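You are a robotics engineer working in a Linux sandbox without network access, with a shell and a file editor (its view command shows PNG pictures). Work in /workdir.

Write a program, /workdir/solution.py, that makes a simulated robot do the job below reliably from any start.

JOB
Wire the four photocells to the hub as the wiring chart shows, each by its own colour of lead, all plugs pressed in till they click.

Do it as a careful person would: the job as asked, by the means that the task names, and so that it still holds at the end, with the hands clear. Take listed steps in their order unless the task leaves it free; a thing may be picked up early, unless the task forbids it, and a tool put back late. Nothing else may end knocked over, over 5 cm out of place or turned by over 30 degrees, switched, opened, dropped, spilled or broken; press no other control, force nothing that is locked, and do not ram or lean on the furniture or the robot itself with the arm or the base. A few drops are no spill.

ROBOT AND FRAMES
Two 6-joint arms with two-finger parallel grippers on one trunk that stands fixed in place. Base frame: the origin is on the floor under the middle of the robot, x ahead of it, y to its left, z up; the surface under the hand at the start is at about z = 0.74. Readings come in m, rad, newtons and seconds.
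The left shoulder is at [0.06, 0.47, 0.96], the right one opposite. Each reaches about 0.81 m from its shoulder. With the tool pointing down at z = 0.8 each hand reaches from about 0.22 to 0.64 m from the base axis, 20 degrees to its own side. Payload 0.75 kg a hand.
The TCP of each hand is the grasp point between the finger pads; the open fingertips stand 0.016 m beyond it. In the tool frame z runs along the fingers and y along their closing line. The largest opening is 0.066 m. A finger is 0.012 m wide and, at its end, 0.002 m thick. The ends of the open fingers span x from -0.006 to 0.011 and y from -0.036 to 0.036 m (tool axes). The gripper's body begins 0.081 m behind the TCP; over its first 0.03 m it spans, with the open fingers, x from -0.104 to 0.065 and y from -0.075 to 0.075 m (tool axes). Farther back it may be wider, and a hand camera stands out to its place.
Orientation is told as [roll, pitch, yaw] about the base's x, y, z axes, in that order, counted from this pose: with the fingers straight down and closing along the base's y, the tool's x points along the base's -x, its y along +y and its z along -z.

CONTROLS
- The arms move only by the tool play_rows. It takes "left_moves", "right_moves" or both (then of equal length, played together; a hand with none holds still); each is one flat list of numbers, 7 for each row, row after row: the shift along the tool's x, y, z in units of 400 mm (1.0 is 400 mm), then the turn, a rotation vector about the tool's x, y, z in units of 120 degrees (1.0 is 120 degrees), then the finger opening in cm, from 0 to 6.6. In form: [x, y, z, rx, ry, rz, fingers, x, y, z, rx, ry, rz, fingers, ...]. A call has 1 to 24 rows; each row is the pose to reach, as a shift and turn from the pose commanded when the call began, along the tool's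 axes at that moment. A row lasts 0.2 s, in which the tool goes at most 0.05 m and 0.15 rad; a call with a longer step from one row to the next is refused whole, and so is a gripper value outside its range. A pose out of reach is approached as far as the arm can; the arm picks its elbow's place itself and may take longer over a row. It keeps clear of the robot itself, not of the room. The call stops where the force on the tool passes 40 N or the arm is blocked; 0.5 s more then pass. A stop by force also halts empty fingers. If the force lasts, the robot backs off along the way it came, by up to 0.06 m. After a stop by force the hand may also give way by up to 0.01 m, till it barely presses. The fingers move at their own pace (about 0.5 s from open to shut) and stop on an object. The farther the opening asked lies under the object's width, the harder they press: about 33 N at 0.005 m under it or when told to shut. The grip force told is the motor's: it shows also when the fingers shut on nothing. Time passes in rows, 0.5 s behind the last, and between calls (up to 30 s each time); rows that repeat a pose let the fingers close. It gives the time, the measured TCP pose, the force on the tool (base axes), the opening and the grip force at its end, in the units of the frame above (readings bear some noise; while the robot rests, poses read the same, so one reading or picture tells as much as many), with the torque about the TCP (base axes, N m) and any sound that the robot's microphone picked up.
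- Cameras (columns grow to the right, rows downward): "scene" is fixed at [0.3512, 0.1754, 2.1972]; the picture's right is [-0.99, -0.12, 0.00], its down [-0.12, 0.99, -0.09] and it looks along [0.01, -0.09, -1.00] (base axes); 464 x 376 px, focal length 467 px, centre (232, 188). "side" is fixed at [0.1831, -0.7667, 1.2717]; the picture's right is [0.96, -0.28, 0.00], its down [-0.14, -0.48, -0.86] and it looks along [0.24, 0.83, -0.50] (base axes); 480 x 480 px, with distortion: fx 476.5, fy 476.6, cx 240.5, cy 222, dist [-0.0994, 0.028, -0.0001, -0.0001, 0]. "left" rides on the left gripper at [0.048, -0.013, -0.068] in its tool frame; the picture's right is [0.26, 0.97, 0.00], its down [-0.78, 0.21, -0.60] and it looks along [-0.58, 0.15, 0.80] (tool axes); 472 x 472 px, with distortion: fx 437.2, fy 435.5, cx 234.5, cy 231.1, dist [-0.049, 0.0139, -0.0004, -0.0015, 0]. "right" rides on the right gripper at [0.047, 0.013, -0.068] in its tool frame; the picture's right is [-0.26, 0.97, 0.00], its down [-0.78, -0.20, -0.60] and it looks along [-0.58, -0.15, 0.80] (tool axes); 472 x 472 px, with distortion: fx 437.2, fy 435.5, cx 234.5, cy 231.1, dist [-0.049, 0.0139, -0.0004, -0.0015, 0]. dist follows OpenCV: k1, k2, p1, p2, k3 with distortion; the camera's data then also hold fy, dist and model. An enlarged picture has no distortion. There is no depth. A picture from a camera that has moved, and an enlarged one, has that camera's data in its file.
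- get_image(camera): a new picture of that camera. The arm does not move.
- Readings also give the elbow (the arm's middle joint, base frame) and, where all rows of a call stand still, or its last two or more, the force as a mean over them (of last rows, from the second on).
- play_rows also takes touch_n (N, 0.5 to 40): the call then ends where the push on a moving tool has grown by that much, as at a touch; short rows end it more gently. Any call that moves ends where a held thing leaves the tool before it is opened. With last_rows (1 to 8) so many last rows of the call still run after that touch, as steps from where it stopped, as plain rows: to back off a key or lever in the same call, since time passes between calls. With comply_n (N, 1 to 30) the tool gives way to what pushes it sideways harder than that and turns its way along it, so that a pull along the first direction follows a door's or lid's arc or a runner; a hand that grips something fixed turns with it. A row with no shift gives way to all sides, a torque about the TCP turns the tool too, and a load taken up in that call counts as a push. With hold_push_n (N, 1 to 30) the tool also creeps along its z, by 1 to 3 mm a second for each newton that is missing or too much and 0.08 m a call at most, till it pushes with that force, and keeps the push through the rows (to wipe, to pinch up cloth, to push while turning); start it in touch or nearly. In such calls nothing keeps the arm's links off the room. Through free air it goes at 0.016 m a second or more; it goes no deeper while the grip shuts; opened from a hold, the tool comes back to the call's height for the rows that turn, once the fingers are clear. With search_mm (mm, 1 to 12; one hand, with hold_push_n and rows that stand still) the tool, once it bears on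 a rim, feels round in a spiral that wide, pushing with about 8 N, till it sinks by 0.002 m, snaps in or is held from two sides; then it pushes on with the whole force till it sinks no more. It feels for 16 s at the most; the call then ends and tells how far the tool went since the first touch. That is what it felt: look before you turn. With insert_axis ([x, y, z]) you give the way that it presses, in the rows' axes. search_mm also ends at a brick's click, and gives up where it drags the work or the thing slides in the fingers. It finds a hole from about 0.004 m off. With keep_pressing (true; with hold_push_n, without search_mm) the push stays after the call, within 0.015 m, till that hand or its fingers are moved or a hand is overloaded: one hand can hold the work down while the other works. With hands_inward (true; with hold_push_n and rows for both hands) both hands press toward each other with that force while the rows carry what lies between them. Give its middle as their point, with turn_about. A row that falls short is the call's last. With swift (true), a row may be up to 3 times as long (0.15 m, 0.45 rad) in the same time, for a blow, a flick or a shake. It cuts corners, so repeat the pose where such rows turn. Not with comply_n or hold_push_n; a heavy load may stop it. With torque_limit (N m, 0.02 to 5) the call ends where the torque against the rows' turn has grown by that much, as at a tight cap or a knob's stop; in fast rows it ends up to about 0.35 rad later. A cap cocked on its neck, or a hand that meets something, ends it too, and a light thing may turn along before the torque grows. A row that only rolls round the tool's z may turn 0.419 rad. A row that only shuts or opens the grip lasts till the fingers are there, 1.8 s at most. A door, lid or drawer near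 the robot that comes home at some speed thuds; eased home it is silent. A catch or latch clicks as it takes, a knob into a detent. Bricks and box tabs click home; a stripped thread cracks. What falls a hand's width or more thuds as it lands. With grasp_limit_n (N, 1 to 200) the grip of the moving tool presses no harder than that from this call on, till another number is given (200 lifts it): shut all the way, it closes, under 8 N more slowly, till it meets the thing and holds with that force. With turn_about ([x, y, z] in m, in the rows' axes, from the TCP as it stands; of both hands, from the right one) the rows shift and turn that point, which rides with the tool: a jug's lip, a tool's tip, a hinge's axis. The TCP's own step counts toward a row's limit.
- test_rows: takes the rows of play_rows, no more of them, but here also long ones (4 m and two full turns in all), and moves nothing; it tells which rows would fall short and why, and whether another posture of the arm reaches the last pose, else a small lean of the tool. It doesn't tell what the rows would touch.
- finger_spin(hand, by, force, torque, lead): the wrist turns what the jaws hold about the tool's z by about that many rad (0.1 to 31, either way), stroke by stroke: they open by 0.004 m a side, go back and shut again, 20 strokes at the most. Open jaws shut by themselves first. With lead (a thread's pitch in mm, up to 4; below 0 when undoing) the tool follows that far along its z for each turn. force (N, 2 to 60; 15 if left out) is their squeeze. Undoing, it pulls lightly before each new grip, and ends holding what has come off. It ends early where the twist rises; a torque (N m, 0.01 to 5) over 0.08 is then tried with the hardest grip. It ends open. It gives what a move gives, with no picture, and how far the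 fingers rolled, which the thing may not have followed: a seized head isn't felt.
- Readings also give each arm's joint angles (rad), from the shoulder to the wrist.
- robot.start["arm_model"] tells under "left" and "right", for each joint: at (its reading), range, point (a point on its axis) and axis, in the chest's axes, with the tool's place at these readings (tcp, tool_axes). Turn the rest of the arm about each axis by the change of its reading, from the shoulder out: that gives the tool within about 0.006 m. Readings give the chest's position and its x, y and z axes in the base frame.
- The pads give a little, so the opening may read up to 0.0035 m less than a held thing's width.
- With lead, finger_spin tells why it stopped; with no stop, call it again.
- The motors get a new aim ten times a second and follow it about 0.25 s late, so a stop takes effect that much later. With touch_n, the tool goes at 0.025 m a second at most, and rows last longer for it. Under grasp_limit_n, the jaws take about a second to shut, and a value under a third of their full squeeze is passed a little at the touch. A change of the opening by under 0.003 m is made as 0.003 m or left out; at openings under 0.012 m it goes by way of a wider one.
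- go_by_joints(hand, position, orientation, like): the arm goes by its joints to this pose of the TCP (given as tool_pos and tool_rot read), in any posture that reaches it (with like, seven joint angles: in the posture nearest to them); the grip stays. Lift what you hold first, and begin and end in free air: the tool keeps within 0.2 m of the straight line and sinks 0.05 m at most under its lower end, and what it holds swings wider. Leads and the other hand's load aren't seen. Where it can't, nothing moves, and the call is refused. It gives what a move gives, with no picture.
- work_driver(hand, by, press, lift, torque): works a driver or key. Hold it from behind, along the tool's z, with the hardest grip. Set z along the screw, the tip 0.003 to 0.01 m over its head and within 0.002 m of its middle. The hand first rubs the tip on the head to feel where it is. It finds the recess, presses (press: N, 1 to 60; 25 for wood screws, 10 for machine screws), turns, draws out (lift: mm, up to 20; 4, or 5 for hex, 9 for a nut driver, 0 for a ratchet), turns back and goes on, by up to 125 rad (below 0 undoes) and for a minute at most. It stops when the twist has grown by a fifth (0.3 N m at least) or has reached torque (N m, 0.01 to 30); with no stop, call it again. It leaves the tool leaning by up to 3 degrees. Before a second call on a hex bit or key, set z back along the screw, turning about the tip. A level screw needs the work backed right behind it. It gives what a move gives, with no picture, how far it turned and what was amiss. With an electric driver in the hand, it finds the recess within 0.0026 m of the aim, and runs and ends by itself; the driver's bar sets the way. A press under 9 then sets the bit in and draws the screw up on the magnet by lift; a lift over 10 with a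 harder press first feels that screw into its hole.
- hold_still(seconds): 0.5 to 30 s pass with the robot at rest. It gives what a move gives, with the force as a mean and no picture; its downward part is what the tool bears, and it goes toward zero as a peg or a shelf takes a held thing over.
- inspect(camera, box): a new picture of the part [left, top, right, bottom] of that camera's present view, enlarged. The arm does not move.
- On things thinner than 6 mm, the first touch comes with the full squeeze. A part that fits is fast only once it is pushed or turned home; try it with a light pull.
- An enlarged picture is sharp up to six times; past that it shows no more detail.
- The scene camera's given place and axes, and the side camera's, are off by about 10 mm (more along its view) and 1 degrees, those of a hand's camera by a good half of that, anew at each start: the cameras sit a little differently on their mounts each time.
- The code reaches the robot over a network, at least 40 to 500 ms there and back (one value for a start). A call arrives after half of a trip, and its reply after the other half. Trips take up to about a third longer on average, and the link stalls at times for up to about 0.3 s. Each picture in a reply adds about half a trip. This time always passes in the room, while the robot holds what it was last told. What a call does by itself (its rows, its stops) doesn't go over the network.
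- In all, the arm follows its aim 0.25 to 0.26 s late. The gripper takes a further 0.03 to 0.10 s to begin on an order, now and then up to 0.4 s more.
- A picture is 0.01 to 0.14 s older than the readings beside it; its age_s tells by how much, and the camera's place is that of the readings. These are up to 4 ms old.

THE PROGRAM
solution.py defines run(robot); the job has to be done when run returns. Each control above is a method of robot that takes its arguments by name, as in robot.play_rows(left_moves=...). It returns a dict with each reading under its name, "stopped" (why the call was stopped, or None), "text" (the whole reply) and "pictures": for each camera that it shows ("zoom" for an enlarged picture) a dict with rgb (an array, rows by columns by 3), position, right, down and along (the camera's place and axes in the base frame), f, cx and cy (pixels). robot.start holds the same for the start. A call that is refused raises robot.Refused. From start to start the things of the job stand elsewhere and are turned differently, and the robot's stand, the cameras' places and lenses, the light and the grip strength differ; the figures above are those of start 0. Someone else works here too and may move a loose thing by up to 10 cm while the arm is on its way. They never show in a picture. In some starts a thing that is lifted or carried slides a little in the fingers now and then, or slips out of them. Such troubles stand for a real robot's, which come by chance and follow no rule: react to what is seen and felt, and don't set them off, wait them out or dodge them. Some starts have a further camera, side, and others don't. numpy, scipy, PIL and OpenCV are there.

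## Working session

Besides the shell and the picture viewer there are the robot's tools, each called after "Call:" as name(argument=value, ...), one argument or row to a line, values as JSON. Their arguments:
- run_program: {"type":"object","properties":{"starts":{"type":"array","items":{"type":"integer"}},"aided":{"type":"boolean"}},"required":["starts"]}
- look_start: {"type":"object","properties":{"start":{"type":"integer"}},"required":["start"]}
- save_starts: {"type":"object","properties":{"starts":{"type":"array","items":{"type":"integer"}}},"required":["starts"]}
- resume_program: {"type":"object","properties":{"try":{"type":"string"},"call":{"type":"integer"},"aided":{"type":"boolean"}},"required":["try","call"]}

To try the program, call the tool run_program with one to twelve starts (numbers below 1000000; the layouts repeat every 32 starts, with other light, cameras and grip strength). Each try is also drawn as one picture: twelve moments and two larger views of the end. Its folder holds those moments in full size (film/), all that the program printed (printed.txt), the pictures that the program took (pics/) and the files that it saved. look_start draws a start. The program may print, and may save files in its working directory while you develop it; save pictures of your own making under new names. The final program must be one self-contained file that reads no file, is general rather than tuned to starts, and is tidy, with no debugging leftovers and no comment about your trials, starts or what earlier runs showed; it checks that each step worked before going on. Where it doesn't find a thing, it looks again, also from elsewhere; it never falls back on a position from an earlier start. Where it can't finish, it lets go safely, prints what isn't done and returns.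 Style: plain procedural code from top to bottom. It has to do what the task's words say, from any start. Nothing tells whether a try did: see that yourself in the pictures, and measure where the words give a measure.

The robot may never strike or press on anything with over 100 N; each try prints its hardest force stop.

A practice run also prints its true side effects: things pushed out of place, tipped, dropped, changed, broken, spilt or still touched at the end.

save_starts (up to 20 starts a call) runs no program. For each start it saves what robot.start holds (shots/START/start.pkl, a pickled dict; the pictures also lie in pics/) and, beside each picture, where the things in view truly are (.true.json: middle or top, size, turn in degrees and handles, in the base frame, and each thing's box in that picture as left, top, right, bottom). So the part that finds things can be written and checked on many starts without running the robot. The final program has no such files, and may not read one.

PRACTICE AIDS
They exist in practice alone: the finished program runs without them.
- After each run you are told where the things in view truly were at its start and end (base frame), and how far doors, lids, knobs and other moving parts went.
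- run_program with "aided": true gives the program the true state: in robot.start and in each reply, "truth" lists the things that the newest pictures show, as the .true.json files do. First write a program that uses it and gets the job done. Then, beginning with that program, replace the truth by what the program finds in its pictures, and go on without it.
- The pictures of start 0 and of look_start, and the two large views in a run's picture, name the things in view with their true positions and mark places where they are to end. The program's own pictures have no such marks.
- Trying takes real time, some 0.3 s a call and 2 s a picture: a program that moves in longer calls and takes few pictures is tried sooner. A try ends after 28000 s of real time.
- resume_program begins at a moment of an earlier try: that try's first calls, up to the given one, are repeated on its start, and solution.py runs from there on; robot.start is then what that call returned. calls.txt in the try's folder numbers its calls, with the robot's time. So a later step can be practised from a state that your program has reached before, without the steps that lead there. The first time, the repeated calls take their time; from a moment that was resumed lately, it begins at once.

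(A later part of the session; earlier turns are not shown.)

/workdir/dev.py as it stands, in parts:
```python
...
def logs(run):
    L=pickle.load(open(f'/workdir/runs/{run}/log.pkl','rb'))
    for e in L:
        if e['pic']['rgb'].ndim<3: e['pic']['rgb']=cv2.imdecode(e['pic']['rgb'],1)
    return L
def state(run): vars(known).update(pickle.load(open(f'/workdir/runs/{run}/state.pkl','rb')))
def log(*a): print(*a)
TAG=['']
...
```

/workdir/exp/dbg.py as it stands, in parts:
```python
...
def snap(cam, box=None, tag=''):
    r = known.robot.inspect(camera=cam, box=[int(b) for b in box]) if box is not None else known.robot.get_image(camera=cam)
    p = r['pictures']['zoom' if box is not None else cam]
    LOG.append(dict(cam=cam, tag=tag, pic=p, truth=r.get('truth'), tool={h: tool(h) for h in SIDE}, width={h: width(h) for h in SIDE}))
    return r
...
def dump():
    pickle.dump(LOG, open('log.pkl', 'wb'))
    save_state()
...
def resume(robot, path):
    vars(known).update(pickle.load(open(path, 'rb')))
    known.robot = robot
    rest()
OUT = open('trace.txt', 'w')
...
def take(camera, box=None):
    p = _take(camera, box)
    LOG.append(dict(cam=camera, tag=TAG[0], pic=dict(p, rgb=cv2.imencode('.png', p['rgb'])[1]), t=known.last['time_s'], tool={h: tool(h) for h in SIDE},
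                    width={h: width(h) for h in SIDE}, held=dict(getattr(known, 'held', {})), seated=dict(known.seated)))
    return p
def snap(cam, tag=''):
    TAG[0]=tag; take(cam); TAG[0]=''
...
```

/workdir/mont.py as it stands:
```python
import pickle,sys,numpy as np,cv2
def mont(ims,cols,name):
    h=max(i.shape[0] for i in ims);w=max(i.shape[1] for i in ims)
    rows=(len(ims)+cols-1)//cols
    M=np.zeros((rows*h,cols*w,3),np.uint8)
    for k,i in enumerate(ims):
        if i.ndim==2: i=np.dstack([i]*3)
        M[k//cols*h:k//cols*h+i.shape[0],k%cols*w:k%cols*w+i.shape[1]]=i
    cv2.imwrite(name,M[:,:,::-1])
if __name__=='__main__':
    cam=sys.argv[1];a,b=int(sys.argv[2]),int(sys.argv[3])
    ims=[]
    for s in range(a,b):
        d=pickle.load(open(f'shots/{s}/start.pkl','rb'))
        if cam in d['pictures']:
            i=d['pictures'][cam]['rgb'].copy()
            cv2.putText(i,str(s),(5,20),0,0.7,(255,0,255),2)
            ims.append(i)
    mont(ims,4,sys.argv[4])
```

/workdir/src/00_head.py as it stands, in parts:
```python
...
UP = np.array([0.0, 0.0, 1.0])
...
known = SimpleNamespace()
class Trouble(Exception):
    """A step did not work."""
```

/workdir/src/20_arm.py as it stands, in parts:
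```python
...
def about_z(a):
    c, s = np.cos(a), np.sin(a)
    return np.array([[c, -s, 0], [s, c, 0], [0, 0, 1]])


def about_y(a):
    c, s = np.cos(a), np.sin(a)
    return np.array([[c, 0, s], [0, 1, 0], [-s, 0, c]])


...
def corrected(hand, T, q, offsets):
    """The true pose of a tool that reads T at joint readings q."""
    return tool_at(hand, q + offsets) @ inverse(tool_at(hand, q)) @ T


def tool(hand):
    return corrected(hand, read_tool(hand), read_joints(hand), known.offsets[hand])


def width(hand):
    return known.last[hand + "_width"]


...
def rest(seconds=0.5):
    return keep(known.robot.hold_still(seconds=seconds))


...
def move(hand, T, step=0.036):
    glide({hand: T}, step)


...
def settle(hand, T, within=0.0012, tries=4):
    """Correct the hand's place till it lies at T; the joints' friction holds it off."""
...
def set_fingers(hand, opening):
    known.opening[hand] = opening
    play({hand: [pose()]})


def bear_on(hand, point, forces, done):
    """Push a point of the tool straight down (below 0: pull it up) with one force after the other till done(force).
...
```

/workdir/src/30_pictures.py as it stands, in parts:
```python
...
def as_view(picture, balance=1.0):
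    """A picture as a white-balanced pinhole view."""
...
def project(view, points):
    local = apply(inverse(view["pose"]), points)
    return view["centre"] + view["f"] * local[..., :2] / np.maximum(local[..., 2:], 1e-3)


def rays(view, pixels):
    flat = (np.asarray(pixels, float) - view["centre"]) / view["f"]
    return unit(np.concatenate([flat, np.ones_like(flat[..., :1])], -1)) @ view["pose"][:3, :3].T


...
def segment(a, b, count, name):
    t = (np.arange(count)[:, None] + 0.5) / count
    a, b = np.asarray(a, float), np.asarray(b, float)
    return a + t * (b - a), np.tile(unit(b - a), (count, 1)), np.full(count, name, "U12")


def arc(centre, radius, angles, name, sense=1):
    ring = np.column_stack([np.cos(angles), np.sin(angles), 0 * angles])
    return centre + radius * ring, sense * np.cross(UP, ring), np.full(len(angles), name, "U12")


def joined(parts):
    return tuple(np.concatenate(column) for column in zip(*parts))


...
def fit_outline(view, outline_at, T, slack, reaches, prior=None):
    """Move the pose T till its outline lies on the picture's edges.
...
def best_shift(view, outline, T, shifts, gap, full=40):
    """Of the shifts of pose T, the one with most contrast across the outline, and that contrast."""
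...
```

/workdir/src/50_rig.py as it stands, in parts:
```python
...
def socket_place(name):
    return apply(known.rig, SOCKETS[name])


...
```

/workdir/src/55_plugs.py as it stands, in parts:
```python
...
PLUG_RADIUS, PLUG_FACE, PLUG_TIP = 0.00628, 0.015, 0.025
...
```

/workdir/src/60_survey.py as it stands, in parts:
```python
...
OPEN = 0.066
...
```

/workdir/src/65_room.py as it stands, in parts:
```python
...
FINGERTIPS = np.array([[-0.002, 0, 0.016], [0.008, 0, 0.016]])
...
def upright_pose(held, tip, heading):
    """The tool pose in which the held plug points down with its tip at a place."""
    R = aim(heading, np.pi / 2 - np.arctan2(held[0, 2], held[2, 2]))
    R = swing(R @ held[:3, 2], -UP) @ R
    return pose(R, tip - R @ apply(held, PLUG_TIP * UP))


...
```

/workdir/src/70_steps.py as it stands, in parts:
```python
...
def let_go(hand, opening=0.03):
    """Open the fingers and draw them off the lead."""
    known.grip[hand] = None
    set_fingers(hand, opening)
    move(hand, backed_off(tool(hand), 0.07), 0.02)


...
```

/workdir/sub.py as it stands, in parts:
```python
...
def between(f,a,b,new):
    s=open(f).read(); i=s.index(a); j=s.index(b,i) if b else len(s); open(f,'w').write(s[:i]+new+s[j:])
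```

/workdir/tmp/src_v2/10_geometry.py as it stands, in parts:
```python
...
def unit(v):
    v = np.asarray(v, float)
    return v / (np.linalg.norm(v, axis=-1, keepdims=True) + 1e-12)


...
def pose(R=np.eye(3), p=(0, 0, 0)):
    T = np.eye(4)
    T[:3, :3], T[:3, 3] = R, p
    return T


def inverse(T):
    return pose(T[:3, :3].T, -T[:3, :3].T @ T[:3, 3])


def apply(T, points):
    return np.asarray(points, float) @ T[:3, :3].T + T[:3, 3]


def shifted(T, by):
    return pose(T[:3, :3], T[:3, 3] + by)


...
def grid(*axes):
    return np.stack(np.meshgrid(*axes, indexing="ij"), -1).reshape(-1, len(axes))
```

```bash
cd /workdir && cat tmp/pm.py exp/dbg.py exp/e10.py dev.py lg.py build.sh sub.py
```

```text
exec(open('dev.py').read())
def outline(eye,colour,D):
    parts,facing=[],np.arctan2(eye[1],eye[0]); tint=colour+' tint'
    for r0,z0,r1,z1,count,name in ((D[0],.0175,D[0],.022,6,'any'),(D[1],.0065,D[1],.0125,5,'any'),(D[2],-.0135,D[2],-.009,3,tint),(D[3],-.024,D[4],-.018,5,tint)):
        for s in (1,-1):
            out=about_z(facing+s*np.arccos(min(1,r0/np.hypot(*eye[:2]))))[:,0]
            parts.append(segment(*[r0*out+z0*UP,r1*out+z1*UP][::s],count,name))
    for z,radius,s,deg,name in ((D[5],D[6],1,np.linspace(-55,55,12),tint),(D[7],D[8],-1,[-66,-58,-50,50,58,66],tint),(D[9],D[10],1,[-30,0,30],'any')):
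        beyond=s*(eye[2]-z)>0
        parts.append(arc(z*UP,radius,facing+np.pi*beyond+np.radians(deg),name,s if beyond else -s))
    parts.append(arc(D[12]*UP,D[1],facing+np.radians(np.linspace(-55,55,14)),tint,-1))
    return joined(parts)
D=np.array([2.5,6.3,6.28,3.0,3.7,15,5.8,-14.7,5.9,25,1.2,-25,4.75])*1e-3
items=[]
for run,h in (('020_start2','left'),('020_start3','right')):
  state(run)
  for i,e in enumerate(logs(run)):
    if e['tag'].startswith('held') and e['pic']['f']>600:
        v=as_view(e['pic'],known.balance[h]); v['pose']=known.mount[h]; c=e['tag'].split()[1]
        P=e['held'][h]; best=(None,-9); t=time.time()
        for tilt in np.radians(np.arange(-24,25,8)):
            Q=pose(about_y(tilt)@P[:3,:3],P[:3,3]); o=outline(apply(inverse(Q),v['pose'][:3,3]),c,D); o=tuple(x[o[2]!='any'] for x in o)
            ax=Q[:3,2]; sh=grid(np.arange(-.012,.0121,.0005),np.arange(-.009,.0091,.003),[-.0008,0,.0008])@np.array([ax,np.cross([0,1,0],ax),[0,1,0]])
            best=max(best,best_shift(v,o,Q,sh,5,60),key=lambda f:f[1])
        T,sc=best
        items.append([v,c,T,P,sc])
if __name__=='__main__':
  for it in range(3):
    obs=[]
    for x in items:
        v,c,T,P,sc=x
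        T,s=fit_outline(v,lambda Q:outline(apply(inverse(Q),v['pose'][:3,3]),c,D),T,[.004]*3+[.1,.1,.001],(8,6,5,4) if it==0 else (4,3)); x[2]=T
        o=outline(apply(inverse(T),v['pose'][:3,3]),c,D); px,n=edge_pixels(v,T,o[0],o[1]); off,st=find_edges(v,px,n,o[2],6 if it==0 else 4)
        obs.append((px+off[:,None]*n,n,(st>2)&in_view(v,px)))
        if it==2: print(round(sc,2),round(s,2),1e3*(T[:3,3]-P[:3,3]),T[:3,2]-P[:3,2],1e3*(apply(T,[0,0,.025])-apply(P,[0,0,.025])))
    D0=D.copy()
    def res(p):
        d=D0+p[:13]*1e-3; r=[p[:13]/1.0,[(d[5]-.015)*1e5,(d[7]+.01475)*1e5,(d[10]-.0012)*1e4,(d[6]-.0058)*3e4,(d[8]-.0059)*3e4]]
        for k,(v,c,T,P,sc) in enumerate(items):
            Q=nudged(T,np.r_[p[13+5*k:16+5*k]*1e-3,p[16+5*k:18+5*k]*.05,0]); o=outline(apply(inverse(T),v['pose'][:3,3]),c,d)
            r.append((((project(v,apply(Q,o[0]))-obs[k][0])*obs[k][1]).sum(1))[obs[k][2]])
        return np.concatenate(r)
    f=least_squares(res,np.zeros(13+5*len(items)),loss='soft_l1'); D=D0+f.x[:13]*1e-3; print(D*1e3,np.median(abs(f.fun)))
    for k,x in enumerate(items): p=f.x;x[2]=nudged(x[2],np.r_[p[13+5*k:16+5*k]*1e-3,p[16+5*k:18+5*k]*.05,0])
  mont([draw(v,T,outline(apply(inverse(T),v['pose'][:3,3]),c,D),col=(0,255,0)) for v,c,T,P,sc in [items[k] for k in (1,3,4,5,7,9)]],3,'tmp/a.png')


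# ======== development helpers (not part of the final program)
import pickle, time, os
np.set_printoptions(precision=4, suppress=True, linewidth=200)
LOG = []
def truth(name, r=None):
    return [t for t in (r or known.last).get('truth', []) if t['name'] == name]
def true_plugs(c, r=None):
    out = []
    for t in truth(c + ' plug', r):
        yaw, tilt = np.radians([t.get('yaw', 0), t.get('tilt', 0)])
        out.append((np.array(t['centre']), t.get('yaw'), t.get('tilt')))
    return out
def say(h, tag=''):
    r = known.last; T = tool(h)
    print(tag, r['time_s'], T[:3, 3], 'z', T[:3, 2].round(3), 'F', r[h + '_ft_force'], 'w', r[h + '_width'], r[h + '_grip_force'], r['stopped'] or '')
def extra(r=None):
    r = r or known.last
    log('   ', {k: v for k, v in r.items() if k not in ('text', 'truth', 'pictures', 'time_s', 'stopped') and not k.startswith(('left_', 'right_', 'chest')) and 'joints allow' not in k})
def snap(cam, box=None, tag=''):
    r = known.robot.inspect(camera=cam, box=[int(b) for b in box]) if box is not None else known.robot.get_image(camera=cam)
    p = r['pictures']['zoom' if box is not None else cam]
    LOG.append(dict(cam=cam, tag=tag, pic=p, truth=r.get('truth'), tool={h: tool(h) for h in SIDE}, width={h: width(h) for h in SIDE}))
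    return r
def around(cam, X, size, tag=''):
    c = known.cams[cam]; d = np.array(X) - c['position']; z = d @ c['along']
    u = c['cx'] + c['f'] * (d @ c['right']) / z; v = c['cy'] + c['f'] * (d @ c['down']) / z
    H, W = c['rgb'].shape[:2]
    u = np.clip(u, size / 2, W - size / 2); v = np.clip(v, size / 2, H - size / 2)
    return snap(cam, [u - size / 2, v - size / 2, u + size / 2, v + size / 2], tag)
def dump():
    pickle.dump(LOG, open('log.pkl', 'wb'))
    save_state()
def save_state(name='state.pkl'):
    pickle.dump({k: v for k, v in vars(known).items() if k not in ('robot',)}, open(name, 'wb'))
def show_calibration():
    log('rig', known.rig[:3, 3], turn_of(known.rig[:3, :3])[2], 'rms', calibrate(), 'sightings', len(known.sightings))
    for h in SIDE: log(h, np.degrees(known.offsets[h]).round(2), known.mount[h][:3, 3])
def resume(robot, path):
    vars(known).update(pickle.load(open(path, 'rb')))
    known.robot = robot
    rest()
OUT = open('trace.txt', 'w')
def log(*a):
    print(round(known.last['time_s']), *[np.round(x, 3) if isinstance(x, float) else x for x in a], file=OUT, flush=True)

TAG = ['']
_take = take
def take(camera, box=None):
    p = _take(camera, box)
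    LOG.append(dict(cam=camera, tag=TAG[0], pic=dict(p, rgb=cv2.imencode('.png', p['rgb'])[1]), t=known.last['time_s'], tool={h: tool(h) for h in SIDE},
                    width={h: width(h) for h in SIDE}, held=dict(getattr(known, 'held', {})), seated=dict(known.seated)))
    return p
def snap(cam, tag=''):
    TAG[0]=tag; take(cam); TAG[0]=''
def look(h,place,tag):
    u=np.clip(project(dict(known.lens[h],pose=tool(h)@known.mount[h]),place+0.006*UP),80,390)
    TAG[0]='look '+tag; take(h,[*(u-80),*(u+80)]); TAG[0]=''
def shot(tag,span=0.45):
    TAG[0]='shot '+tag; scene_view(apply(known.rig,[0.05,0,0]),span); TAG[0]=''
CHART=dict(red=('OUTFEED','port 3'),green=('WIDE','port 1'),blue=('PUSHER','port 6'),yellow=('LANE','port 5'))
def run(robot):
    begin(robot); survey(); show_calibration(); save_state('state0.pkl')
    try:
        for colour,sockets in CHART.items():
            wire(colour,sockets); shot(colour)
    except Exception as e:
        import traceback; traceback.print_exc(file=OUT); print('FAILED',repr(e))
    finally:
        dump()
import glob,pickle,json,time
for f in sorted(glob.glob('/workdir/src/*.py')): exec(compile(open(f).read(),f,'exec'))
from mont import mont
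np.set_printoptions(precision=4,suppress=True,linewidth=220)
def rtool(h,r): return pose(Rotation.from_euler('xyz',r[h+'_tool_rot']).as_matrix()@FINGERS_DOWN,r[h+'_tool_pos'])
def draw(view,T,outline,im=None,k=1,col=(255,0,255)):
    if im is None: im=cv2.resize(np.clip(view['rgb'],0,255).astype('u1'),None,fx=k,fy=k,interpolation=cv2.INTER_CUBIC)
    px,n=edge_pixels(view,T,outline[0],outline[1])
    for p,d in zip((px+.5)*k-.5,n):
        if np.abs(p).max()<5000:
            cv2.line(im,tuple(np.round(p*16).astype(int)),tuple(np.round((p+3*d)*16).astype(int)),(0,255,255),1,cv2.LINE_AA,4)
            cv2.circle(im,tuple(np.round(p*16).astype(int)),14,col,-1,cv2.LINE_AA,4)
    return im
def logs(run):
    L=pickle.load(open(f'/workdir/runs/{run}/log.pkl','rb'))
    for e in L:
        if e['pic']['rgb'].ndim<3: e['pic']['rgb']=cv2.imdecode(e['pic']['rgb'],1)
    return L
def state(run): vars(known).update(pickle.load(open(f'/workdir/runs/{run}/state.pkl','rb')))
def log(*a): print(*a)
TAG=['']
import os
if os.path.exists('/workdir/tmp/a.png'): os.remove('/workdir/tmp/a.png')
# lg.py COLS RUN [index | tag-substring ...] [RUN ...]   (a RUN contains '_start'); S=0.7 scales
import sys
exec(open('dev.py').read())
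ims=[];A=sys.argv[2:]
for k,a in enumerate(A):
    if '_start' in a:
        L=logs(a);name=a[4:]
        if k==len(A)-1: print(' '.join(f"{i}:{e['cam'][0]}{'/'+e['tag'] if e['tag'] else ''}@{e.get('t',0):.0f}" for i,e in enumerate(L) if i>20))
        continue
    for i in ([int(a)%len(L)] if a.lstrip('-').isdigit() else [i for i,e in enumerate(L) if a in e['cam']+':'+e['tag']]):
        s=float(os.environ.get('S',0.7)); im=cv2.resize(np.clip(L[i]['pic']['rgb']*float(os.environ.get('G',1.2)),0,255).astype('u1'),None,fx=s,fy=s,interpolation=cv2.INTER_AREA)
        cv2.putText(im,f"{name} {i} {L[i]['tag']} {L[i].get('t',0):.0f}",(4,im.shape[0]-6),0,.45,(255,0,255),1);ims.append(im)
if ims: mont(ims,int(sys.argv[1]),'tmp/a.png')
#!/bin/sh
# ./build.sh            -> final solution.py from src/ (lines ending in #D are dropped)
# ./build.sh exp/x.py   -> src/ + debugging helpers + experiment
cd /workdir
if [ $# -eq 0 ]; then cat src/*.py | grep -v '#D$' > solution.py; else cat src/*.py exp/dbg.py "$@" > solution.py; fi
python -c "import ast;ast.parse(open('solution.py').read())"; wc -l solution.py
def sub(f,a,b):
    s=open(f).read(); assert s.count(a)==1,(f,a,s.count(a)); open(f,'w').write(s.replace(a,b))
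def between(f,a,b,new):
    s=open(f).read(); i=s.index(a); j=s.index(b,i) if b else len(s); open(f,'w').write(s[:i]+new+s[j:])
```

```bash
cd /workdir && python tmp/pm.py 2>&1 | tail -22; grep -n -A32 "plug in right port 3" runs/020_start3/trace.txt | cut -c1-150; ls runs | tail -8; head -3 runs/020_start3/calls.txt
```

```text
[  2.7537   6.4271   6.2241   2.9151   3.6312  15.0003   5.7848 -14.7503   5.8976  24.9743   1.2148 -25.       4.6123] 0.7055559233675289
[  2.7931   6.5833   6.1942   2.9033   3.6196  15.0001   5.8002 -14.7501   5.8969  24.7079   1.1654 -25.       4.547 ] 0.5029145628131713
0.81 0.77 [ 2.5794  0.6922 -2.7387] [ 0.0085  0.0085 -0.0119] [ 2.7915  0.905  -3.0364]
0.79 0.86 [ 2.8394  0.6311 -2.8962] [ 0.0344  0.0084 -0.0506] [ 3.7001  0.8412 -4.1603]
0.72 0.89 [-1.6462  0.6208 -5.6571] [ 0.0168  0.0066 -0.0239] [-1.2256  0.7858 -6.2543]
0.72 0.91 [-1.8024  0.6284 -5.5057] [ 0.0081  0.0071 -0.0114] [-1.5987  0.807  -5.7909]
0.64 0.79 [-0.0003  0.1733  0.8415] [ 0.0013 -0.003  -0.0018] [0.0321 0.0993 0.7962]
0.63 0.83 [0.1354 0.089  0.4213] [-0.0045 -0.001   0.0062] [0.0237 0.0643 0.5752]
0.77 0.79 [-1.7986  0.1517  1.1603] [-0.0031 -0.0058  0.0043] [-1.8766  0.0056  1.2677]
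0.75 0.82 [-1.7448  0.1066  1.3357] [ 0.0223 -0.0019 -0.0325] [-1.1861  0.0589  0.5231]
0.7 0.77 [-2.0382  0.1052  1.1151] [ 0.0012  0.0056 -0.0017] [-2.0088  0.2448  1.0734]
0.77 0.84 [-2.0244  0.1108  1.122 ] [-0.0006  0.0039  0.0008] [-2.0388  0.2074  1.1419]
[  2.7978   6.6296   6.1905   2.893    3.6157  15.0002   5.7948 -14.7501   5.8973  24.6445   1.1884 -25.       4.5153] 0.4292868880017874
47:165 plug in right port 3 20.0 0.953 [0.0059 0.     0.0117] [0.8127 0.     0.5827]
48-169 grip right plug 0.012 33.4
49-171 tip error [-0.0003  0.      0.0047]
50-172 tip error [-0.0006 -0.0024 -0.0009] [-3.0, -8.9, 3.6]
51-173 tip error [-0.0007  0.0004 -0.0017] [-5.8, -10.8, 6.0]
52-174   press 3.0 [-1.   0.1 -4.3] [-4.5, -9.7, 8.2] None
53-176   press 5.5 [-0.7  0.1 -5. ] [-4.6, -7.4, 10.0] None
54-177   press 8.0 [-0.7  0.2 -5.1] [-5.0, -7.2, 11.5] None
55-178   press 10.5 [-0.7  0.3 -5.5] [-3.4, -2.6, 14.2] None
56-179   press 13.0 [-0.9  0.1 -5.7] [-2.6, -5.8, 15.6] None
57-180   press 15.5 [-0.8  0.3 -6.2] [-4.3, -6.1, 20.6] None
58-182   press 18.0 [-0.7  0.2 -6.3] [-3.1, -6.6, 21.7] None
59-183   press 20.5 [-0.7  0.3 -6.3] [-1.6, -2.0, 23.6] None
60-184   press 23.0 [-1.1  0.2 -7.2] [-3.7, -8.8, 26.6] None
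61-191 TROUBLE the red plug did not click into port 3
62-191 STEP red right plug None ['port 3']
63:191 plug in right port 3 20.0 0.953 [0.0059 0.     0.0117] [0.8127 0.     0.5827]
64-195 grip right plug 0.012 32.7
65-199 tip error [0.0003 0.0004 0.0035]
66-200 tip error [ 0.001  -0.001   0.0042] [-2.3, -6.5, 1.1]
67-202 tip error [ 0.0009 -0.0003 -0.0017] [-3.9, -9.1, 3.6]
68-203   press 3.0 [ 1.1  0.8 -1.8] [-4.4, -9.7, 8.6] None
69-204   press 5.5 [ 1.2  1.2 -1.9] [-2.2, -3.0, 8.7] None
70-206   press 8.0 [ 1.3  1.4 -2. ] [-2.8, -7.5, 12.2] None
71-207   press 10.5 [ 1.5  1.7 -2. ] [-1.9, -4.8, 14.5] None
72-208   press 13.0 [ 1.6  1.9 -2.1] [-1.9, -0.6, 17.5] None
73-209   press 15.5 [ 1.6  1.9 -2.1] [-2.4, -6.0, 20.1] None
74-210   press 18.0 [ 1.6  1.9 -2.1] [0.1, -1.2, 21.8] None
75-212   press 20.5 [ 2.3  2.2 -2.5] [-0.2, -0.1, 25.1] None
76-213   press 23.0 [ 2.1  2.  -2.5] [-2.4, -9.5, 28.3] None
77-219 TROUBLE the red plug did not click into port 3
78-Traceback (most recent call last):
79-  File "solution.py", line 1265, in run
80-    wire(colour,sockets); shot(colour)
81-    ~~~~^^^^^^^^^^^^^^^^
82-  File "solution.py", line 1192, in wire
83-    next_step(hand, colour, sockets)
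84-    ~~~~~~~~~^^^^^^^^^^^^^^^^^^^^^^^
85-  File "solution.py", line 1167, in next_step
86-    plug_in(hand, colour, empty[0])
87-    ~~~~~~~^^^^^^^^^^^^^^^^^^^^^^^^
88-  File "solution.py", line 1146, in plug_in
89-    raise Trouble(f"the {colour} plug did not click into {socket}")
90-<run_path>.Trouble: the red plug did not click into port 3
016_start3
017_start3
018_start3
019_start3
020_start0
020_start2
020_start3
020_start5
1 3.7 s play_rows
2 3.8 s get_image
3 3.9 s get_image
```

```bash
cd /workdir && cat > tmp/ed.py <<'EOF'
from sub import *
between('src/55_plugs.py','def held_plug(hand, colour):',None,'''def close_outline(eye, colour, with_pin):
    """Edges of a plug that show beside the fingers that hold it, as seen from eye (in the plug's frame)."""
    parts, facing, tint = [], np.arctan2(eye[1], eye[0]), colour + " tint"
    sides = [(0.0066, 0.0065, 0.0066, 0.0125, 5, "any"), (0.0062, -0.0135, 0.0062, -0.009, 3, tint),
             (0.0029, -0.024, 0.00362, -0.018, 5, tint)]
    ends = [(PLUG_FACE, 0.0058, 1, np.linspace(-55, 55, 12), tint),
            (-0.01475, 0.0059, -1, [-66, -58, -50, 50, 58, 66], tint)]
    if with_pin:
        sides.append((0.0028, 0.0175, 0.0028, 0.022, 6, "any"))
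        ends.append((0.0247, 0.0012, 1, [-30, 0, 30], "any"))
    for r0, z0, r1, z1, count, name in sides:
        for s in (1, -1):
            out = about_z(facing + s * np.arccos(min(1, r0 / np.hypot(*eye[:2]))))[:, 0]
            parts.append(segment(*[r0 * out + z0 * UP, r1 * out + z1 * UP][::s], count, name))
    for z, radius, s, angles, name in ends:
        beyond = s * (eye[2] - z) > 0
        parts.append(arc(z * UP, radius, facing + np.pi * beyond + np.radians(angles), name, s if beyond else -s))
    parts.append(arc(0.00452 * UP, 0.0066, facing + np.radians(np.linspace(-55, 55, 14)), tint, -1))
    return joined(parts)


def fit_held_plug(view, colour, guess, with_pin):
    """The pose of a plug that lies between the fingers near a guess, and the fit's share."""
    def outline_at(T):
        return close_outline(apply(inverse(T), view["pose"][:3, 3]), colour, with_pin)

    found = []
    steps = grid(np.arange(-0.014, 0.0141, 0.0005), np.arange(-0.009, 0.0091, 0.003), [-0.0008, 0, 0.0008])
    for tilt in np.radians(np.arange(-32, 33, 8)):
        T = pose(about_y(tilt) @ guess[:3, :3], guess[:3, 3])
        outline = outline_at(T)
        shifts = steps @ np.array([T[:3, 2], np.cross([0, 1, 0], T[:3, 2]), [0, 1, 0]])
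        found.append(best_shift(view, [part[outline[2] != "any"] for part in outline], T, shifts, 5, 60))
    fits = [fit_outline(view, outline_at, T, [0.004] * 3 + [0.1, 0.1, 0.001], (8, 6, 5, 4))
            for T, _ in sorted(found, key=lambda f: -f[1])[:3]]
    return max(fits, key=lambda fit: fit[1])


def held_plug(hand, colour, with_pin=True):
    """Look at the plug between the fingers. Returns its pose in the tool frame."""
    guess = known.held[hand]
    middle = np.clip(project(dict(known.lens[hand], pose=known.mount[hand]), guess[:3, 3]), 150, 321)
    TAG[0] = "held " + colour  #D
    view = as_view(take(hand, [*(middle - 150), *(middle + 150)]), known.balance[hand])
    TAG[0] = ""  #D
    view["pose"] = known.mount[hand]
    T, share = fit_held_plug(view, colour, guess, with_pin)
    log("held", 1e3 * T[:3, 3], T[:3, 2], "tip moved", 1e3 * (apply(T, PLUG_TIP * UP) - apply(guess, PLUG_TIP * UP)), share)  #D
    if share < 0.45:
        raise Trouble(f"the {colour} plug does not show between the fingers")
    known.held[hand] = T
    return T
''')
EOF
PYTHONPATH=. python tmp/ed.py
cat > tmp/t1.py <<'EOF'
exec(open('dev.py').read())
for run,h in (('020_start2','left'),('020_start3','right')):
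  state(run)
  for i,e in enumerate(logs(run)):
    if e['tag'].startswith('held') and e['pic']['f']>600:
        v=as_view(e['pic'],known.balance[h]); v['pose']=known.mount[h]; c=e['tag'].split()[1]; P=e['held'][h]
        for pin in (True,False):
            t=time.time();T,s=fit_held_plug(v,c,P,pin)
            print(run,i,pin,round(s,2),1e3*(T[:3,3]-P[:3,3]),T[:3,2]-P[:3,2],1e3*(apply(T,[0,0,.025])-apply(P,[0,0,.025])),round(time.time()-t,2))
EOF
python tmp/t1.py; awk '$2>160 && $2<176' runs/020_start3/calls.txt
```

```text
020_start2 35 True 0.78 [ 2.5779  0.6829 -2.7207] [ 0.0076  0.009  -0.0106] [ 2.7668  0.9072 -2.9856] 0.08
020_start2 35 False 0.79 [ 2.5317  0.8201 -2.6709] [ 0.006   0.0174 -0.0086] [ 2.6825  1.2557 -2.887 ] 0.07
020_start2 37 True 0.89 [ 2.6945  0.6417 -2.7748] [ 0.018   0.0089 -0.0257] [ 3.1452  0.863  -3.4169] 0.07
020_start2 37 False 0.91 [ 2.7289  0.6097 -2.8085] [ 0.0221  0.007  -0.0316] [ 3.2806  0.7854 -3.5995] 0.07
020_start2 41 True 0.89 [-1.6694  0.6239 -5.6171] [ 0.0146  0.0067 -0.0207] [-1.3044  0.7915 -6.1334] 0.07
020_start2 41 False 0.92 [-1.6869  0.6196 -5.6149] [ 0.0115  0.0066 -0.0162] [-1.3998  0.7847 -6.0187] 0.07
020_start2 43 True 0.91 [-1.8144  0.6243 -5.4752] [ 0.0071  0.0069 -0.0099] [-1.638   0.7974 -5.7217] 0.07
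020_start2 43 False 0.88 [-1.8147  0.6151 -5.4743] [ 0.0064  0.0063 -0.009 ] [-1.6537  0.7725 -5.6991] 0.07
020_start3 39 True 0.8 [0.0022 0.1715 0.8554] [ 0.0008 -0.0058 -0.0011] [0.0222 0.0263 0.8269] 0.07
020_start3 39 False 0.78 [-0.0448  0.1709  1.0014] [ 0.0119 -0.0019 -0.017 ] [0.2539 0.1245 0.5771] 0.06
020_start3 41 True 0.84 [0.1177 0.0825 0.4917] [-0.0052 -0.0012  0.0072] [-0.0128  0.053   0.6713] 0.07
020_start3 41 False 0.8 [0.0772 0.0187 0.6765] [ 0.008  -0.0039 -0.0113] [ 0.278  -0.0792  0.3931] 0.06
020_start3 49 True 0.81 [-1.8312  0.1546  1.2318] [ 0.0004 -0.0057 -0.0006] [-1.8213  0.0126  1.2173] 0.07
020_start3 49 False 0.84 [-1.8542  0.1652  1.3914] [ 0.0178 -0.0047 -0.0256] [-1.4099  0.0489  0.7504] 0.06
020_start3 51 True 0.85 [-1.747   0.1055  1.3451] [ 0.0221 -0.0018 -0.0322] [-1.1935  0.0617  0.5403] 0.07
020_start3 51 False 0.82 [-1.7266  0.1494  1.2902] [ 0.0232  0.0022 -0.0338] [-1.1465  0.2032  0.4449] 0.06
020_start3 55 True 0.79 [-2.045   0.1127  1.1296] [ 0.0008  0.0059 -0.0011] [-2.0253  0.2612  1.1013] 0.07
020_start3 55 False 0.76 [-2.1915  0.2998  1.3854] [-0.0039  0.0164  0.0052] [-2.2901  0.7091  1.5162] 0.06
020_start3 57 True 0.86 [-2.0475  0.1168  1.1772] [ 0.0008  0.0039 -0.0012] [-2.0264  0.2142  1.1474] 0.07
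020_start3 57 False 0.92 [-2.0292  0.1299  1.164 ] [ 0.004   0.0059 -0.0057] [-1.9284  0.2783  1.0215] 0.06
138 164.9 s play_rows
139 165.0 s get_image
140 165.1 s inspect
141 166.6 s play_rows
142 169.0 s play_rows
143 169.1 s get_image
144 169.3 s inspect
145 170.1 s play_rows
146 171.0 s play_rows
147 171.1 s inspect
148 172.2 s play_rows
149 173.2 s play_rows
150 174.4 s play_rows
151 175.6 s play_rows
```

```bash
cd /workdir && cat > exp/e11.py <<'EOF'
def run(robot):
    resume(robot,'/workdir/runs/020_start3/state.pkl')
    known.opening={'left':OPEN,'right':0}; known.grip={'left':None,'right':'plug'}
    hand,colour,socket='right','red','port 3'
    try:
        place=socket_place(socket); heading=np.radians(20)
        held=held_plug(hand,colour); tip=apply(held,PLUG_TIP*UP)
        move(hand, upright_pose(held, place + 0.011 * UP, heading))
        settle(hand, upright_pose(held, place + 0.004 * UP, heading), 0.001, 4)
        for height in (0.001, -0.003):
            move(hand, upright_pose(held, place + height * UP, heading), 0.002)
            log("tip error", apply(tool(hand), tip) - place, known.last[hand + "_ft_force"])
        def done(force):
            log("  press", force, (1e3 * (apply(tool(hand), tip) - place)).round(1), known.last[hand + "_ft_force"], known.last.get("heard"), width(hand))
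            return 'snap' in str(known.last.get('heard'))
        bear_on(hand, tip, np.arange(3, 14, 2.5), done)
        held=held_plug(hand,colour,False); tip=apply(held,PLUG_TIP*UP); log('depth',apply(tool(hand), tip) - place)
        set_fingers(hand,0.02); rest(1); snap(hand,'open')
        plug=tool(hand)@held
        held=held_plug(hand,colour,False); tip=apply(held,PLUG_TIP*UP); log('depth',apply(tool(hand), tip) - place)
        R=tool(hand)[:3,:3]; tip=FINGERTIPS[1]; place=apply(plug,-0.015*UP)
        goal=pose(R,place+0.003*UP-R@tip)
        move(hand,shifted(goal,0.003*UP),0.01); settle(hand,goal,0.001); log('corner',apply(tool(hand),tip)-place)
        snap(hand,'at boot'); set_fingers(hand,0); log('width',width(hand)); snap(hand,'shut')
        bear_on(hand, tip, np.arange(4, 37, 3), done)
        snap(hand,'pushed'); let_go(hand,0.024); snap(hand,'off')
    except Exception as e:
        import traceback; traceback.print_exc(file=OUT); print('FAILED',repr(e))
    finally:
        dump()
EOF
./build.sh exp/e11.py
```

```text
1339 solution.py
```

Call:
resume_program(
  try="020_start3",
  call=142,
)

```text
start 3: the program ran to its end; ended at 204 s after 37 calls; force stops 0; side effects: none; picture: runs/021_start3/film.png
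truly, at the start (base frame, m): yellow lead middle [0.533, -0.315, 0.743]; yellow plug middle [0.407, -0.341, 0.746], turned -67.0 degrees; yellow plug middle [0.426, -0.385, 0.746], turned -67.0 degrees; green lead middle [0.508, 0.339, 0.743]; green plug middle [0.384, 0.307, 0.746], turned -64.0 degrees; green plug middle [0.405, 0.263, 0.746], turned -64.0 degrees; blue lead middle [0.387, 0.342, 0.743]; blue plug middle [0.275, 0.344, 0.746], turned -103.0 degrees; blue plug middle [0.264, 0.297, 0.746], turned -103.0 degrees; red lead middle [0.517, -0.192, 0.743]; red plug middle [0.393, -0.162, 0.746], turned -93.0 degrees; red plug middle [0.39, -0.21, 0.746], turned -93.0 degrees; wiring chart middle [0.697, 0.067, 0.873], turned -85.0 degrees
truly, at the end (base frame, m): yellow lead middle [0.533, -0.315, 0.743]; yellow plug middle [0.407, -0.341, 0.746], turned -67.0 degrees; yellow plug middle [0.426, -0.385, 0.746], turned -67.0 degrees; green lead middle [0.508, 0.339, 0.743]; green plug middle [0.384, 0.307, 0.746], turned -64.0 degrees; green plug middle [0.405, 0.263, 0.746], turned -64.0 degrees; blue lead middle [0.387, 0.342, 0.743]; blue plug middle [0.275, 0.344, 0.746], turned -103.0 degrees; blue plug middle [0.264, 0.297, 0.746], turned -103.0 degrees; red lead middle [0.498, 0.013, 0.85]; red plug middle [0.399, 0.049, 0.801], turned 10.0 degrees; red plug middle [0.512, -0.081, 0.838], turned -122.0 degrees; wiring chart middle [0.697, 0.067, 0.873], turned -85.0 degrees
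```

```bash
cd /workdir && cat runs/021_start3/trace.txt | cut -c1-170; S=0.8 G=1.5 python lg.py 3 021_start3 1 2 4 5 6 7
```

```text
170 held [ 4.216   0.1013 12.9924] [ 0.8288 -0.0015  0.5596] tip moved [-1.3302  0.0638  0.7432] 0.845
176 tip error [-0.0001  0.0019  0.0049] [1.0, 1.6, 2.6]
177 tip error [-0.0007  0.0001 -0.0019] [-1.0, 0.2, 3.8]
178   press 3.0 [-0.9 -0.2 -3.2] [-0.9, -1.3, 6.1] None 0.012
179   press 5.5 [-0.8 -0.  -4.6] [0.1, 3.1, 7.1] None 0.012
181   press 8.0 [-0.9  0.1 -5.4] [0.3, -0.8, 11.4] None 0.012
182   press 10.5 [-0.9  0.  -5.7] [1.7, 5.3, 12.9] None 0.012
183   press 13.0 [-1.  -0.  -6.4] [2.2, 4.2, 14.0] None 0.012
185 held [ 4.1073  0.0599 13.127 ] [ 0.8231 -0.0056  0.5679] tip moved [-0.2517 -0.1431  0.3434] 0.849
185 depth [-0.0005 -0.0001 -0.0065]
188 held [ 4.0951  0.0714 13.1705] [ 0.8239 -0.0058  0.5667] tip moved [0.0081 0.0064 0.014 ] 0.839
188 depth [-0.0005 -0.     -0.0064]
191 corner [ 0.0006 -0.0005  0.0029]
192 width 0.006
194   press 4 [ 0.2 -0.3  3.3] [2.5, 4.1, 0.0] None 0.006
195   press 7 [-0.3 -0.5  3.4] [1.6, 1.5, 2.3] None 0.006
196   press 10 [-0.4 -0.4  3.4] [1.3, 1.7, 5.0] None 0.006
197   press 13 [-0.5 -0.5  3.4] [2.5, 6.0, 7.2] None 0.006
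198   press 16 [-0.6 -0.5  3.2] [3.1, 5.8, 11.0] None 0.006
200   press 19 [-3.1 -1.7 -0.7] [2.7, 5.0, 12.9] snap 0.006
```

View /workdir/tmp/a.png

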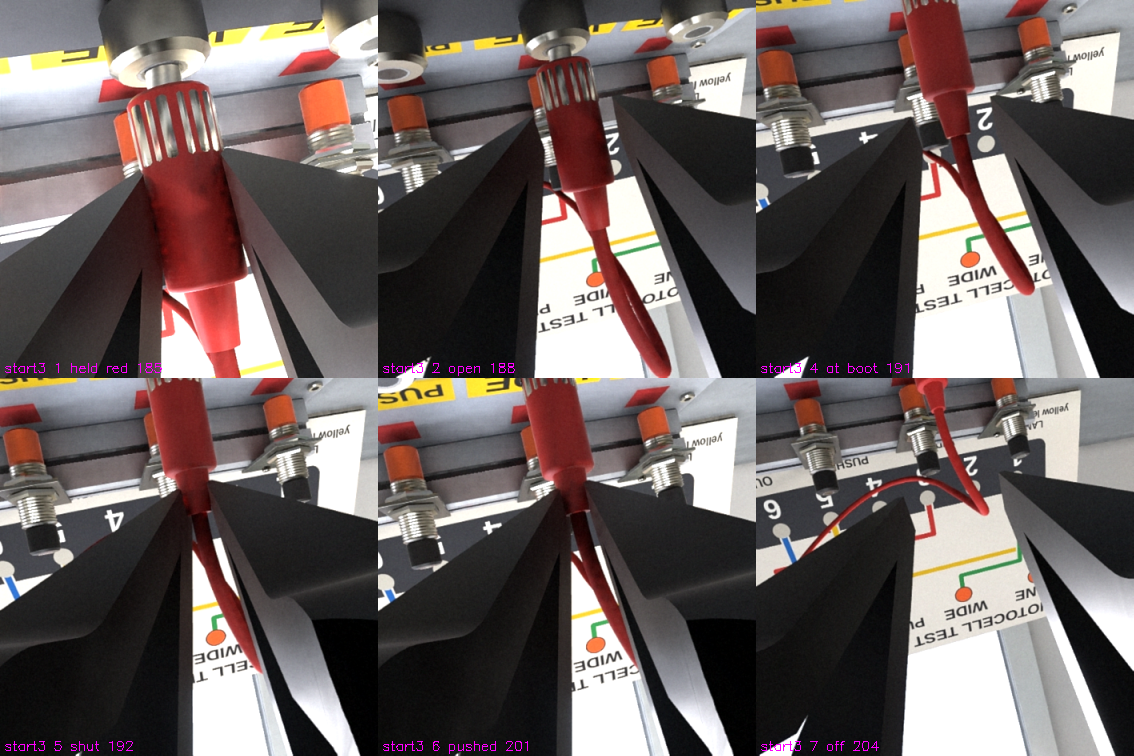

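```bash
cd /workdir
S=0.62 G=1.0 python lg.py 4 020_start0 13 14 19 20 020_start5 13 14 19 20; python - <<'EOF'
import json,glob
print(glob.glob('/workdir/shots/0/pics/*'))
for t in json.load(open(glob.glob('/workdir/shots/0/pics/*scene*.true.json')[0])):
    if 'chart' in str(t): print(t)
EOF
```

```text
['/workdir/shots/0/pics/000_scene.png', '/workdir/shots/0/pics/000_left.json', '/workdir/shots/0/pics/000_left.png', '/workdir/shots/0/pics/000_side.true.json', '/workdir/shots/0/pics/000_scene.json', '/workdir/shots/0/pics/000_scene.true.json', '/workdir/shots/0/pics/000_right.true.json', '/workdir/shots/0/pics/000_right.png', '/workdir/shots/0/pics/000_left.true.json', '/workdir/shots/0/pics/000_side.json', '/workdir/shots/0/pics/000_right.json', '/workdir/shots/0/pics/000_side.png']
```

View /workdir/tmp/a.png

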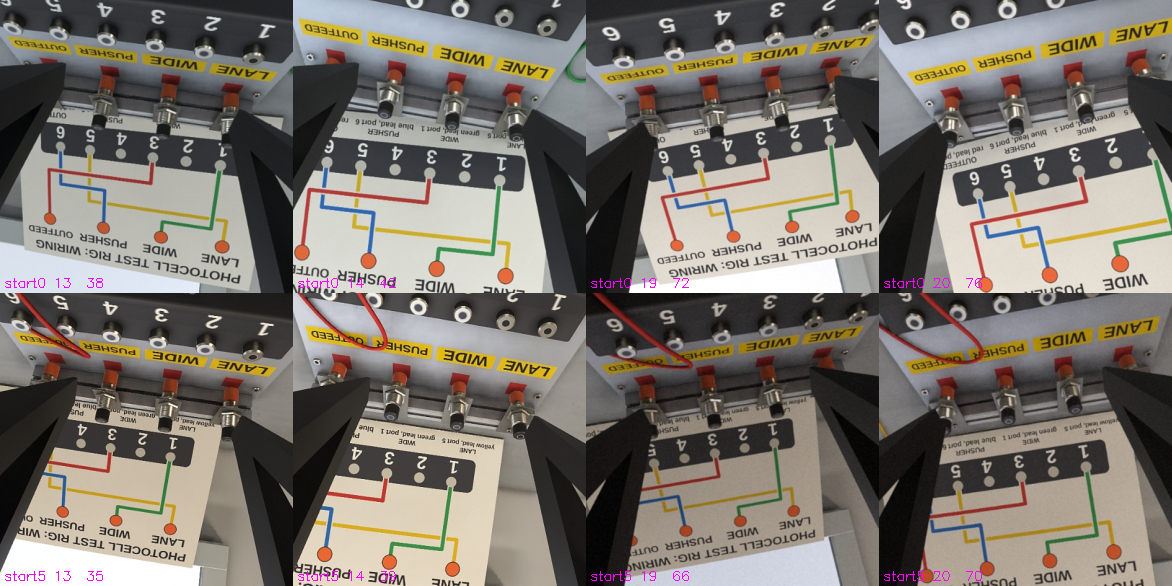

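```bash
cd /workdir && cat > tmp/ch.py <<'EOF'
exec(open('dev.py').read())
print([t for t in pickle.load(open('shots/0/start.pkl','rb')).get('truth',[]) if 'chart' in str(t)])
d=json.load(open('shots/0/pics/000_scene.true.json')); print([t for t in (d if isinstance(d,list) else d.get('things',d.values())) if 'chart' in str(t)])
run='020_start0'; state(run); L=logs(run)
def view_of(e):
    h=e['cam']; v=as_view(e['pic'],known.balance[h])
    # tool pose from the picture's own camera data
    k=[s for s in known.sightings if s['hand']==h]
    return v
V=[]
for h,idx in (('left',range(9,15)),('right',range(15,21))):
    S=[s for s in known.sightings if s['hand']==h]; print(h,len(S))
    for s,i in zip(S,idx):
        v=as_view(L[i]['pic'],known.balance[h]); v['pose']=corrected(h,s['tool'],s['joints'],known.offsets[h])@known.mount[h]; V.append(v)
A,B=V[4],V[10]
def circles(v):
    r,g,b=cv2.split(v['rgb']); m=(r-b>0.45*r)&(g>0.3*r)&(g<0.62*r)&(r>80)
    m=cv2.morphologyEx(m.astype('u1'),cv2.MORPH_OPEN,np.ones((7,7)))
    n,l,st,c=cv2.connectedComponentsWithStats(m); c=c[1:]; c=c[c[:,1]>300]; return c[np.argsort(-c[:,0])]
def tri(a,b):
    M=np.zeros((3,3));r=np.zeros(3)
    for v,p in ((A,a),(B,b)):
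        d=rays(v,p);P=np.eye(3)-np.outer(d,d);M+=P;r+=P@v['pose'][:3,3]
    return np.linalg.solve(M,r)
ca,cb=circles(A),circles(B); print(ca,cb)
C=np.array([tri(a,b) for a,b in zip(ca,cb)]); print(C,np.linalg.norm(np.diff(C,axis=0),axis=1))
def dots(v,ps):
    out=[]
    for p in ps:
        p=np.array(p)/0.62; w=v['rgb'].min(2); x,y=p.astype(int); s=w[y-9:y+10,x-9:x+10]; m=s>0.5*(s.max()+s.min()); l,_=ndimage.label(cv2.morphologyEx(m.astype('u1'),cv2.MORPH_OPEN,np.ones((5,5))))
        out.append(np.array(ndimage.center_of_mass(l>0))[::-1]+[x-9,y-9])
    return out
da=dots(A,[(220,165),(186,161),(152,157),(121,154),(90,150),(60,146)]); db=dots(B,[(830-586,140),(797-586,146),(763-586,153),(730-586,159),(699-586,165),(668-586,171)])
Dt=np.array([tri(a,b) for a,b in zip(da,db)]); print(Dt,np.linalg.norm(np.diff(Dt,axis=0),axis=1))
o=C.mean(0); y=unit(C[0]-C[3]); z=unit(o-Dt.mean(0)); z=unit(z-(z@y)*y); T=pose(np.column_stack([np.cross(y,z),y,z]),o); print(T, apply(inverse(T),Dt))
ims=[]
for v in (A,V[5]):
    P=grid(np.arange(.07,-.26,-.0005),np.arange(.24,-.24,-.0005)); px=project(v,apply(T,np.c_[0*P[:,0],P[:,1],P[:,0]])).reshape(660,960,2).astype('f4')
    ims.append(np.clip(cv2.remap(v['rgb'],px[...,0],px[...,1],cv2.INTER_CUBIC),0,255).astype('u1'))
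cv2.imwrite('tmp/a.png',ims[0][...,::-1])
EOF
python tmp/ch.py
```

```text
[]
[{'name': 'wiring chart', 'centre': [0.701, 0.09, 0.873], 'size': [0.42, 0.193, 0.265], 'yaw': -83.0, 'tilt': 0, 'foot_top_z': [0.74, 1.005], 'box': [80, 106, 159, 268]}]
left 6
right 6
[[359.4246 400.4609]
 [259.3948 383.7411]
 [166.1348 368.3759]
 [ 78.9333 353.6275]] [[432.1493 351.0716]
 [333.     367.3662]
 [237.8121 382.8794]
 [145.5568 397.63  ]]
[[ 0.7098  0.2546  0.9372]
 [ 0.7223  0.1503  0.9373]
 [ 0.7345  0.0468  0.9375]
 [ 0.7521 -0.0579  0.9376]] [0.105  0.1042 0.1062]
[[ 0.6366  0.2204  0.8144]
 [ 0.644   0.1679  0.8142]
 [ 0.6511  0.115   0.8143]
 [ 0.6614  0.062   0.8137]
 [ 0.6675  0.0091  0.8141]
 [ 0.674  -0.0439  0.8145]] [0.053  0.0533 0.0541 0.0532 0.0534]
[[ 0.8477 -0.1341  0.5132  0.7297]
 [ 0.1141  0.991   0.0706  0.0985]
 [-0.5181 -0.0013  0.8553  0.9374]
 [ 0.      0.      0.      1.    ]] [[-0.0013  0.1335 -0.1444]
 [-0.0009  0.0805 -0.1444]
 [-0.001   0.0271 -0.1444]
 [ 0.0021 -0.0269 -0.1434]
 [ 0.001  -0.0801 -0.1437]
 [ 0.0002 -0.1335 -0.1438]]
```

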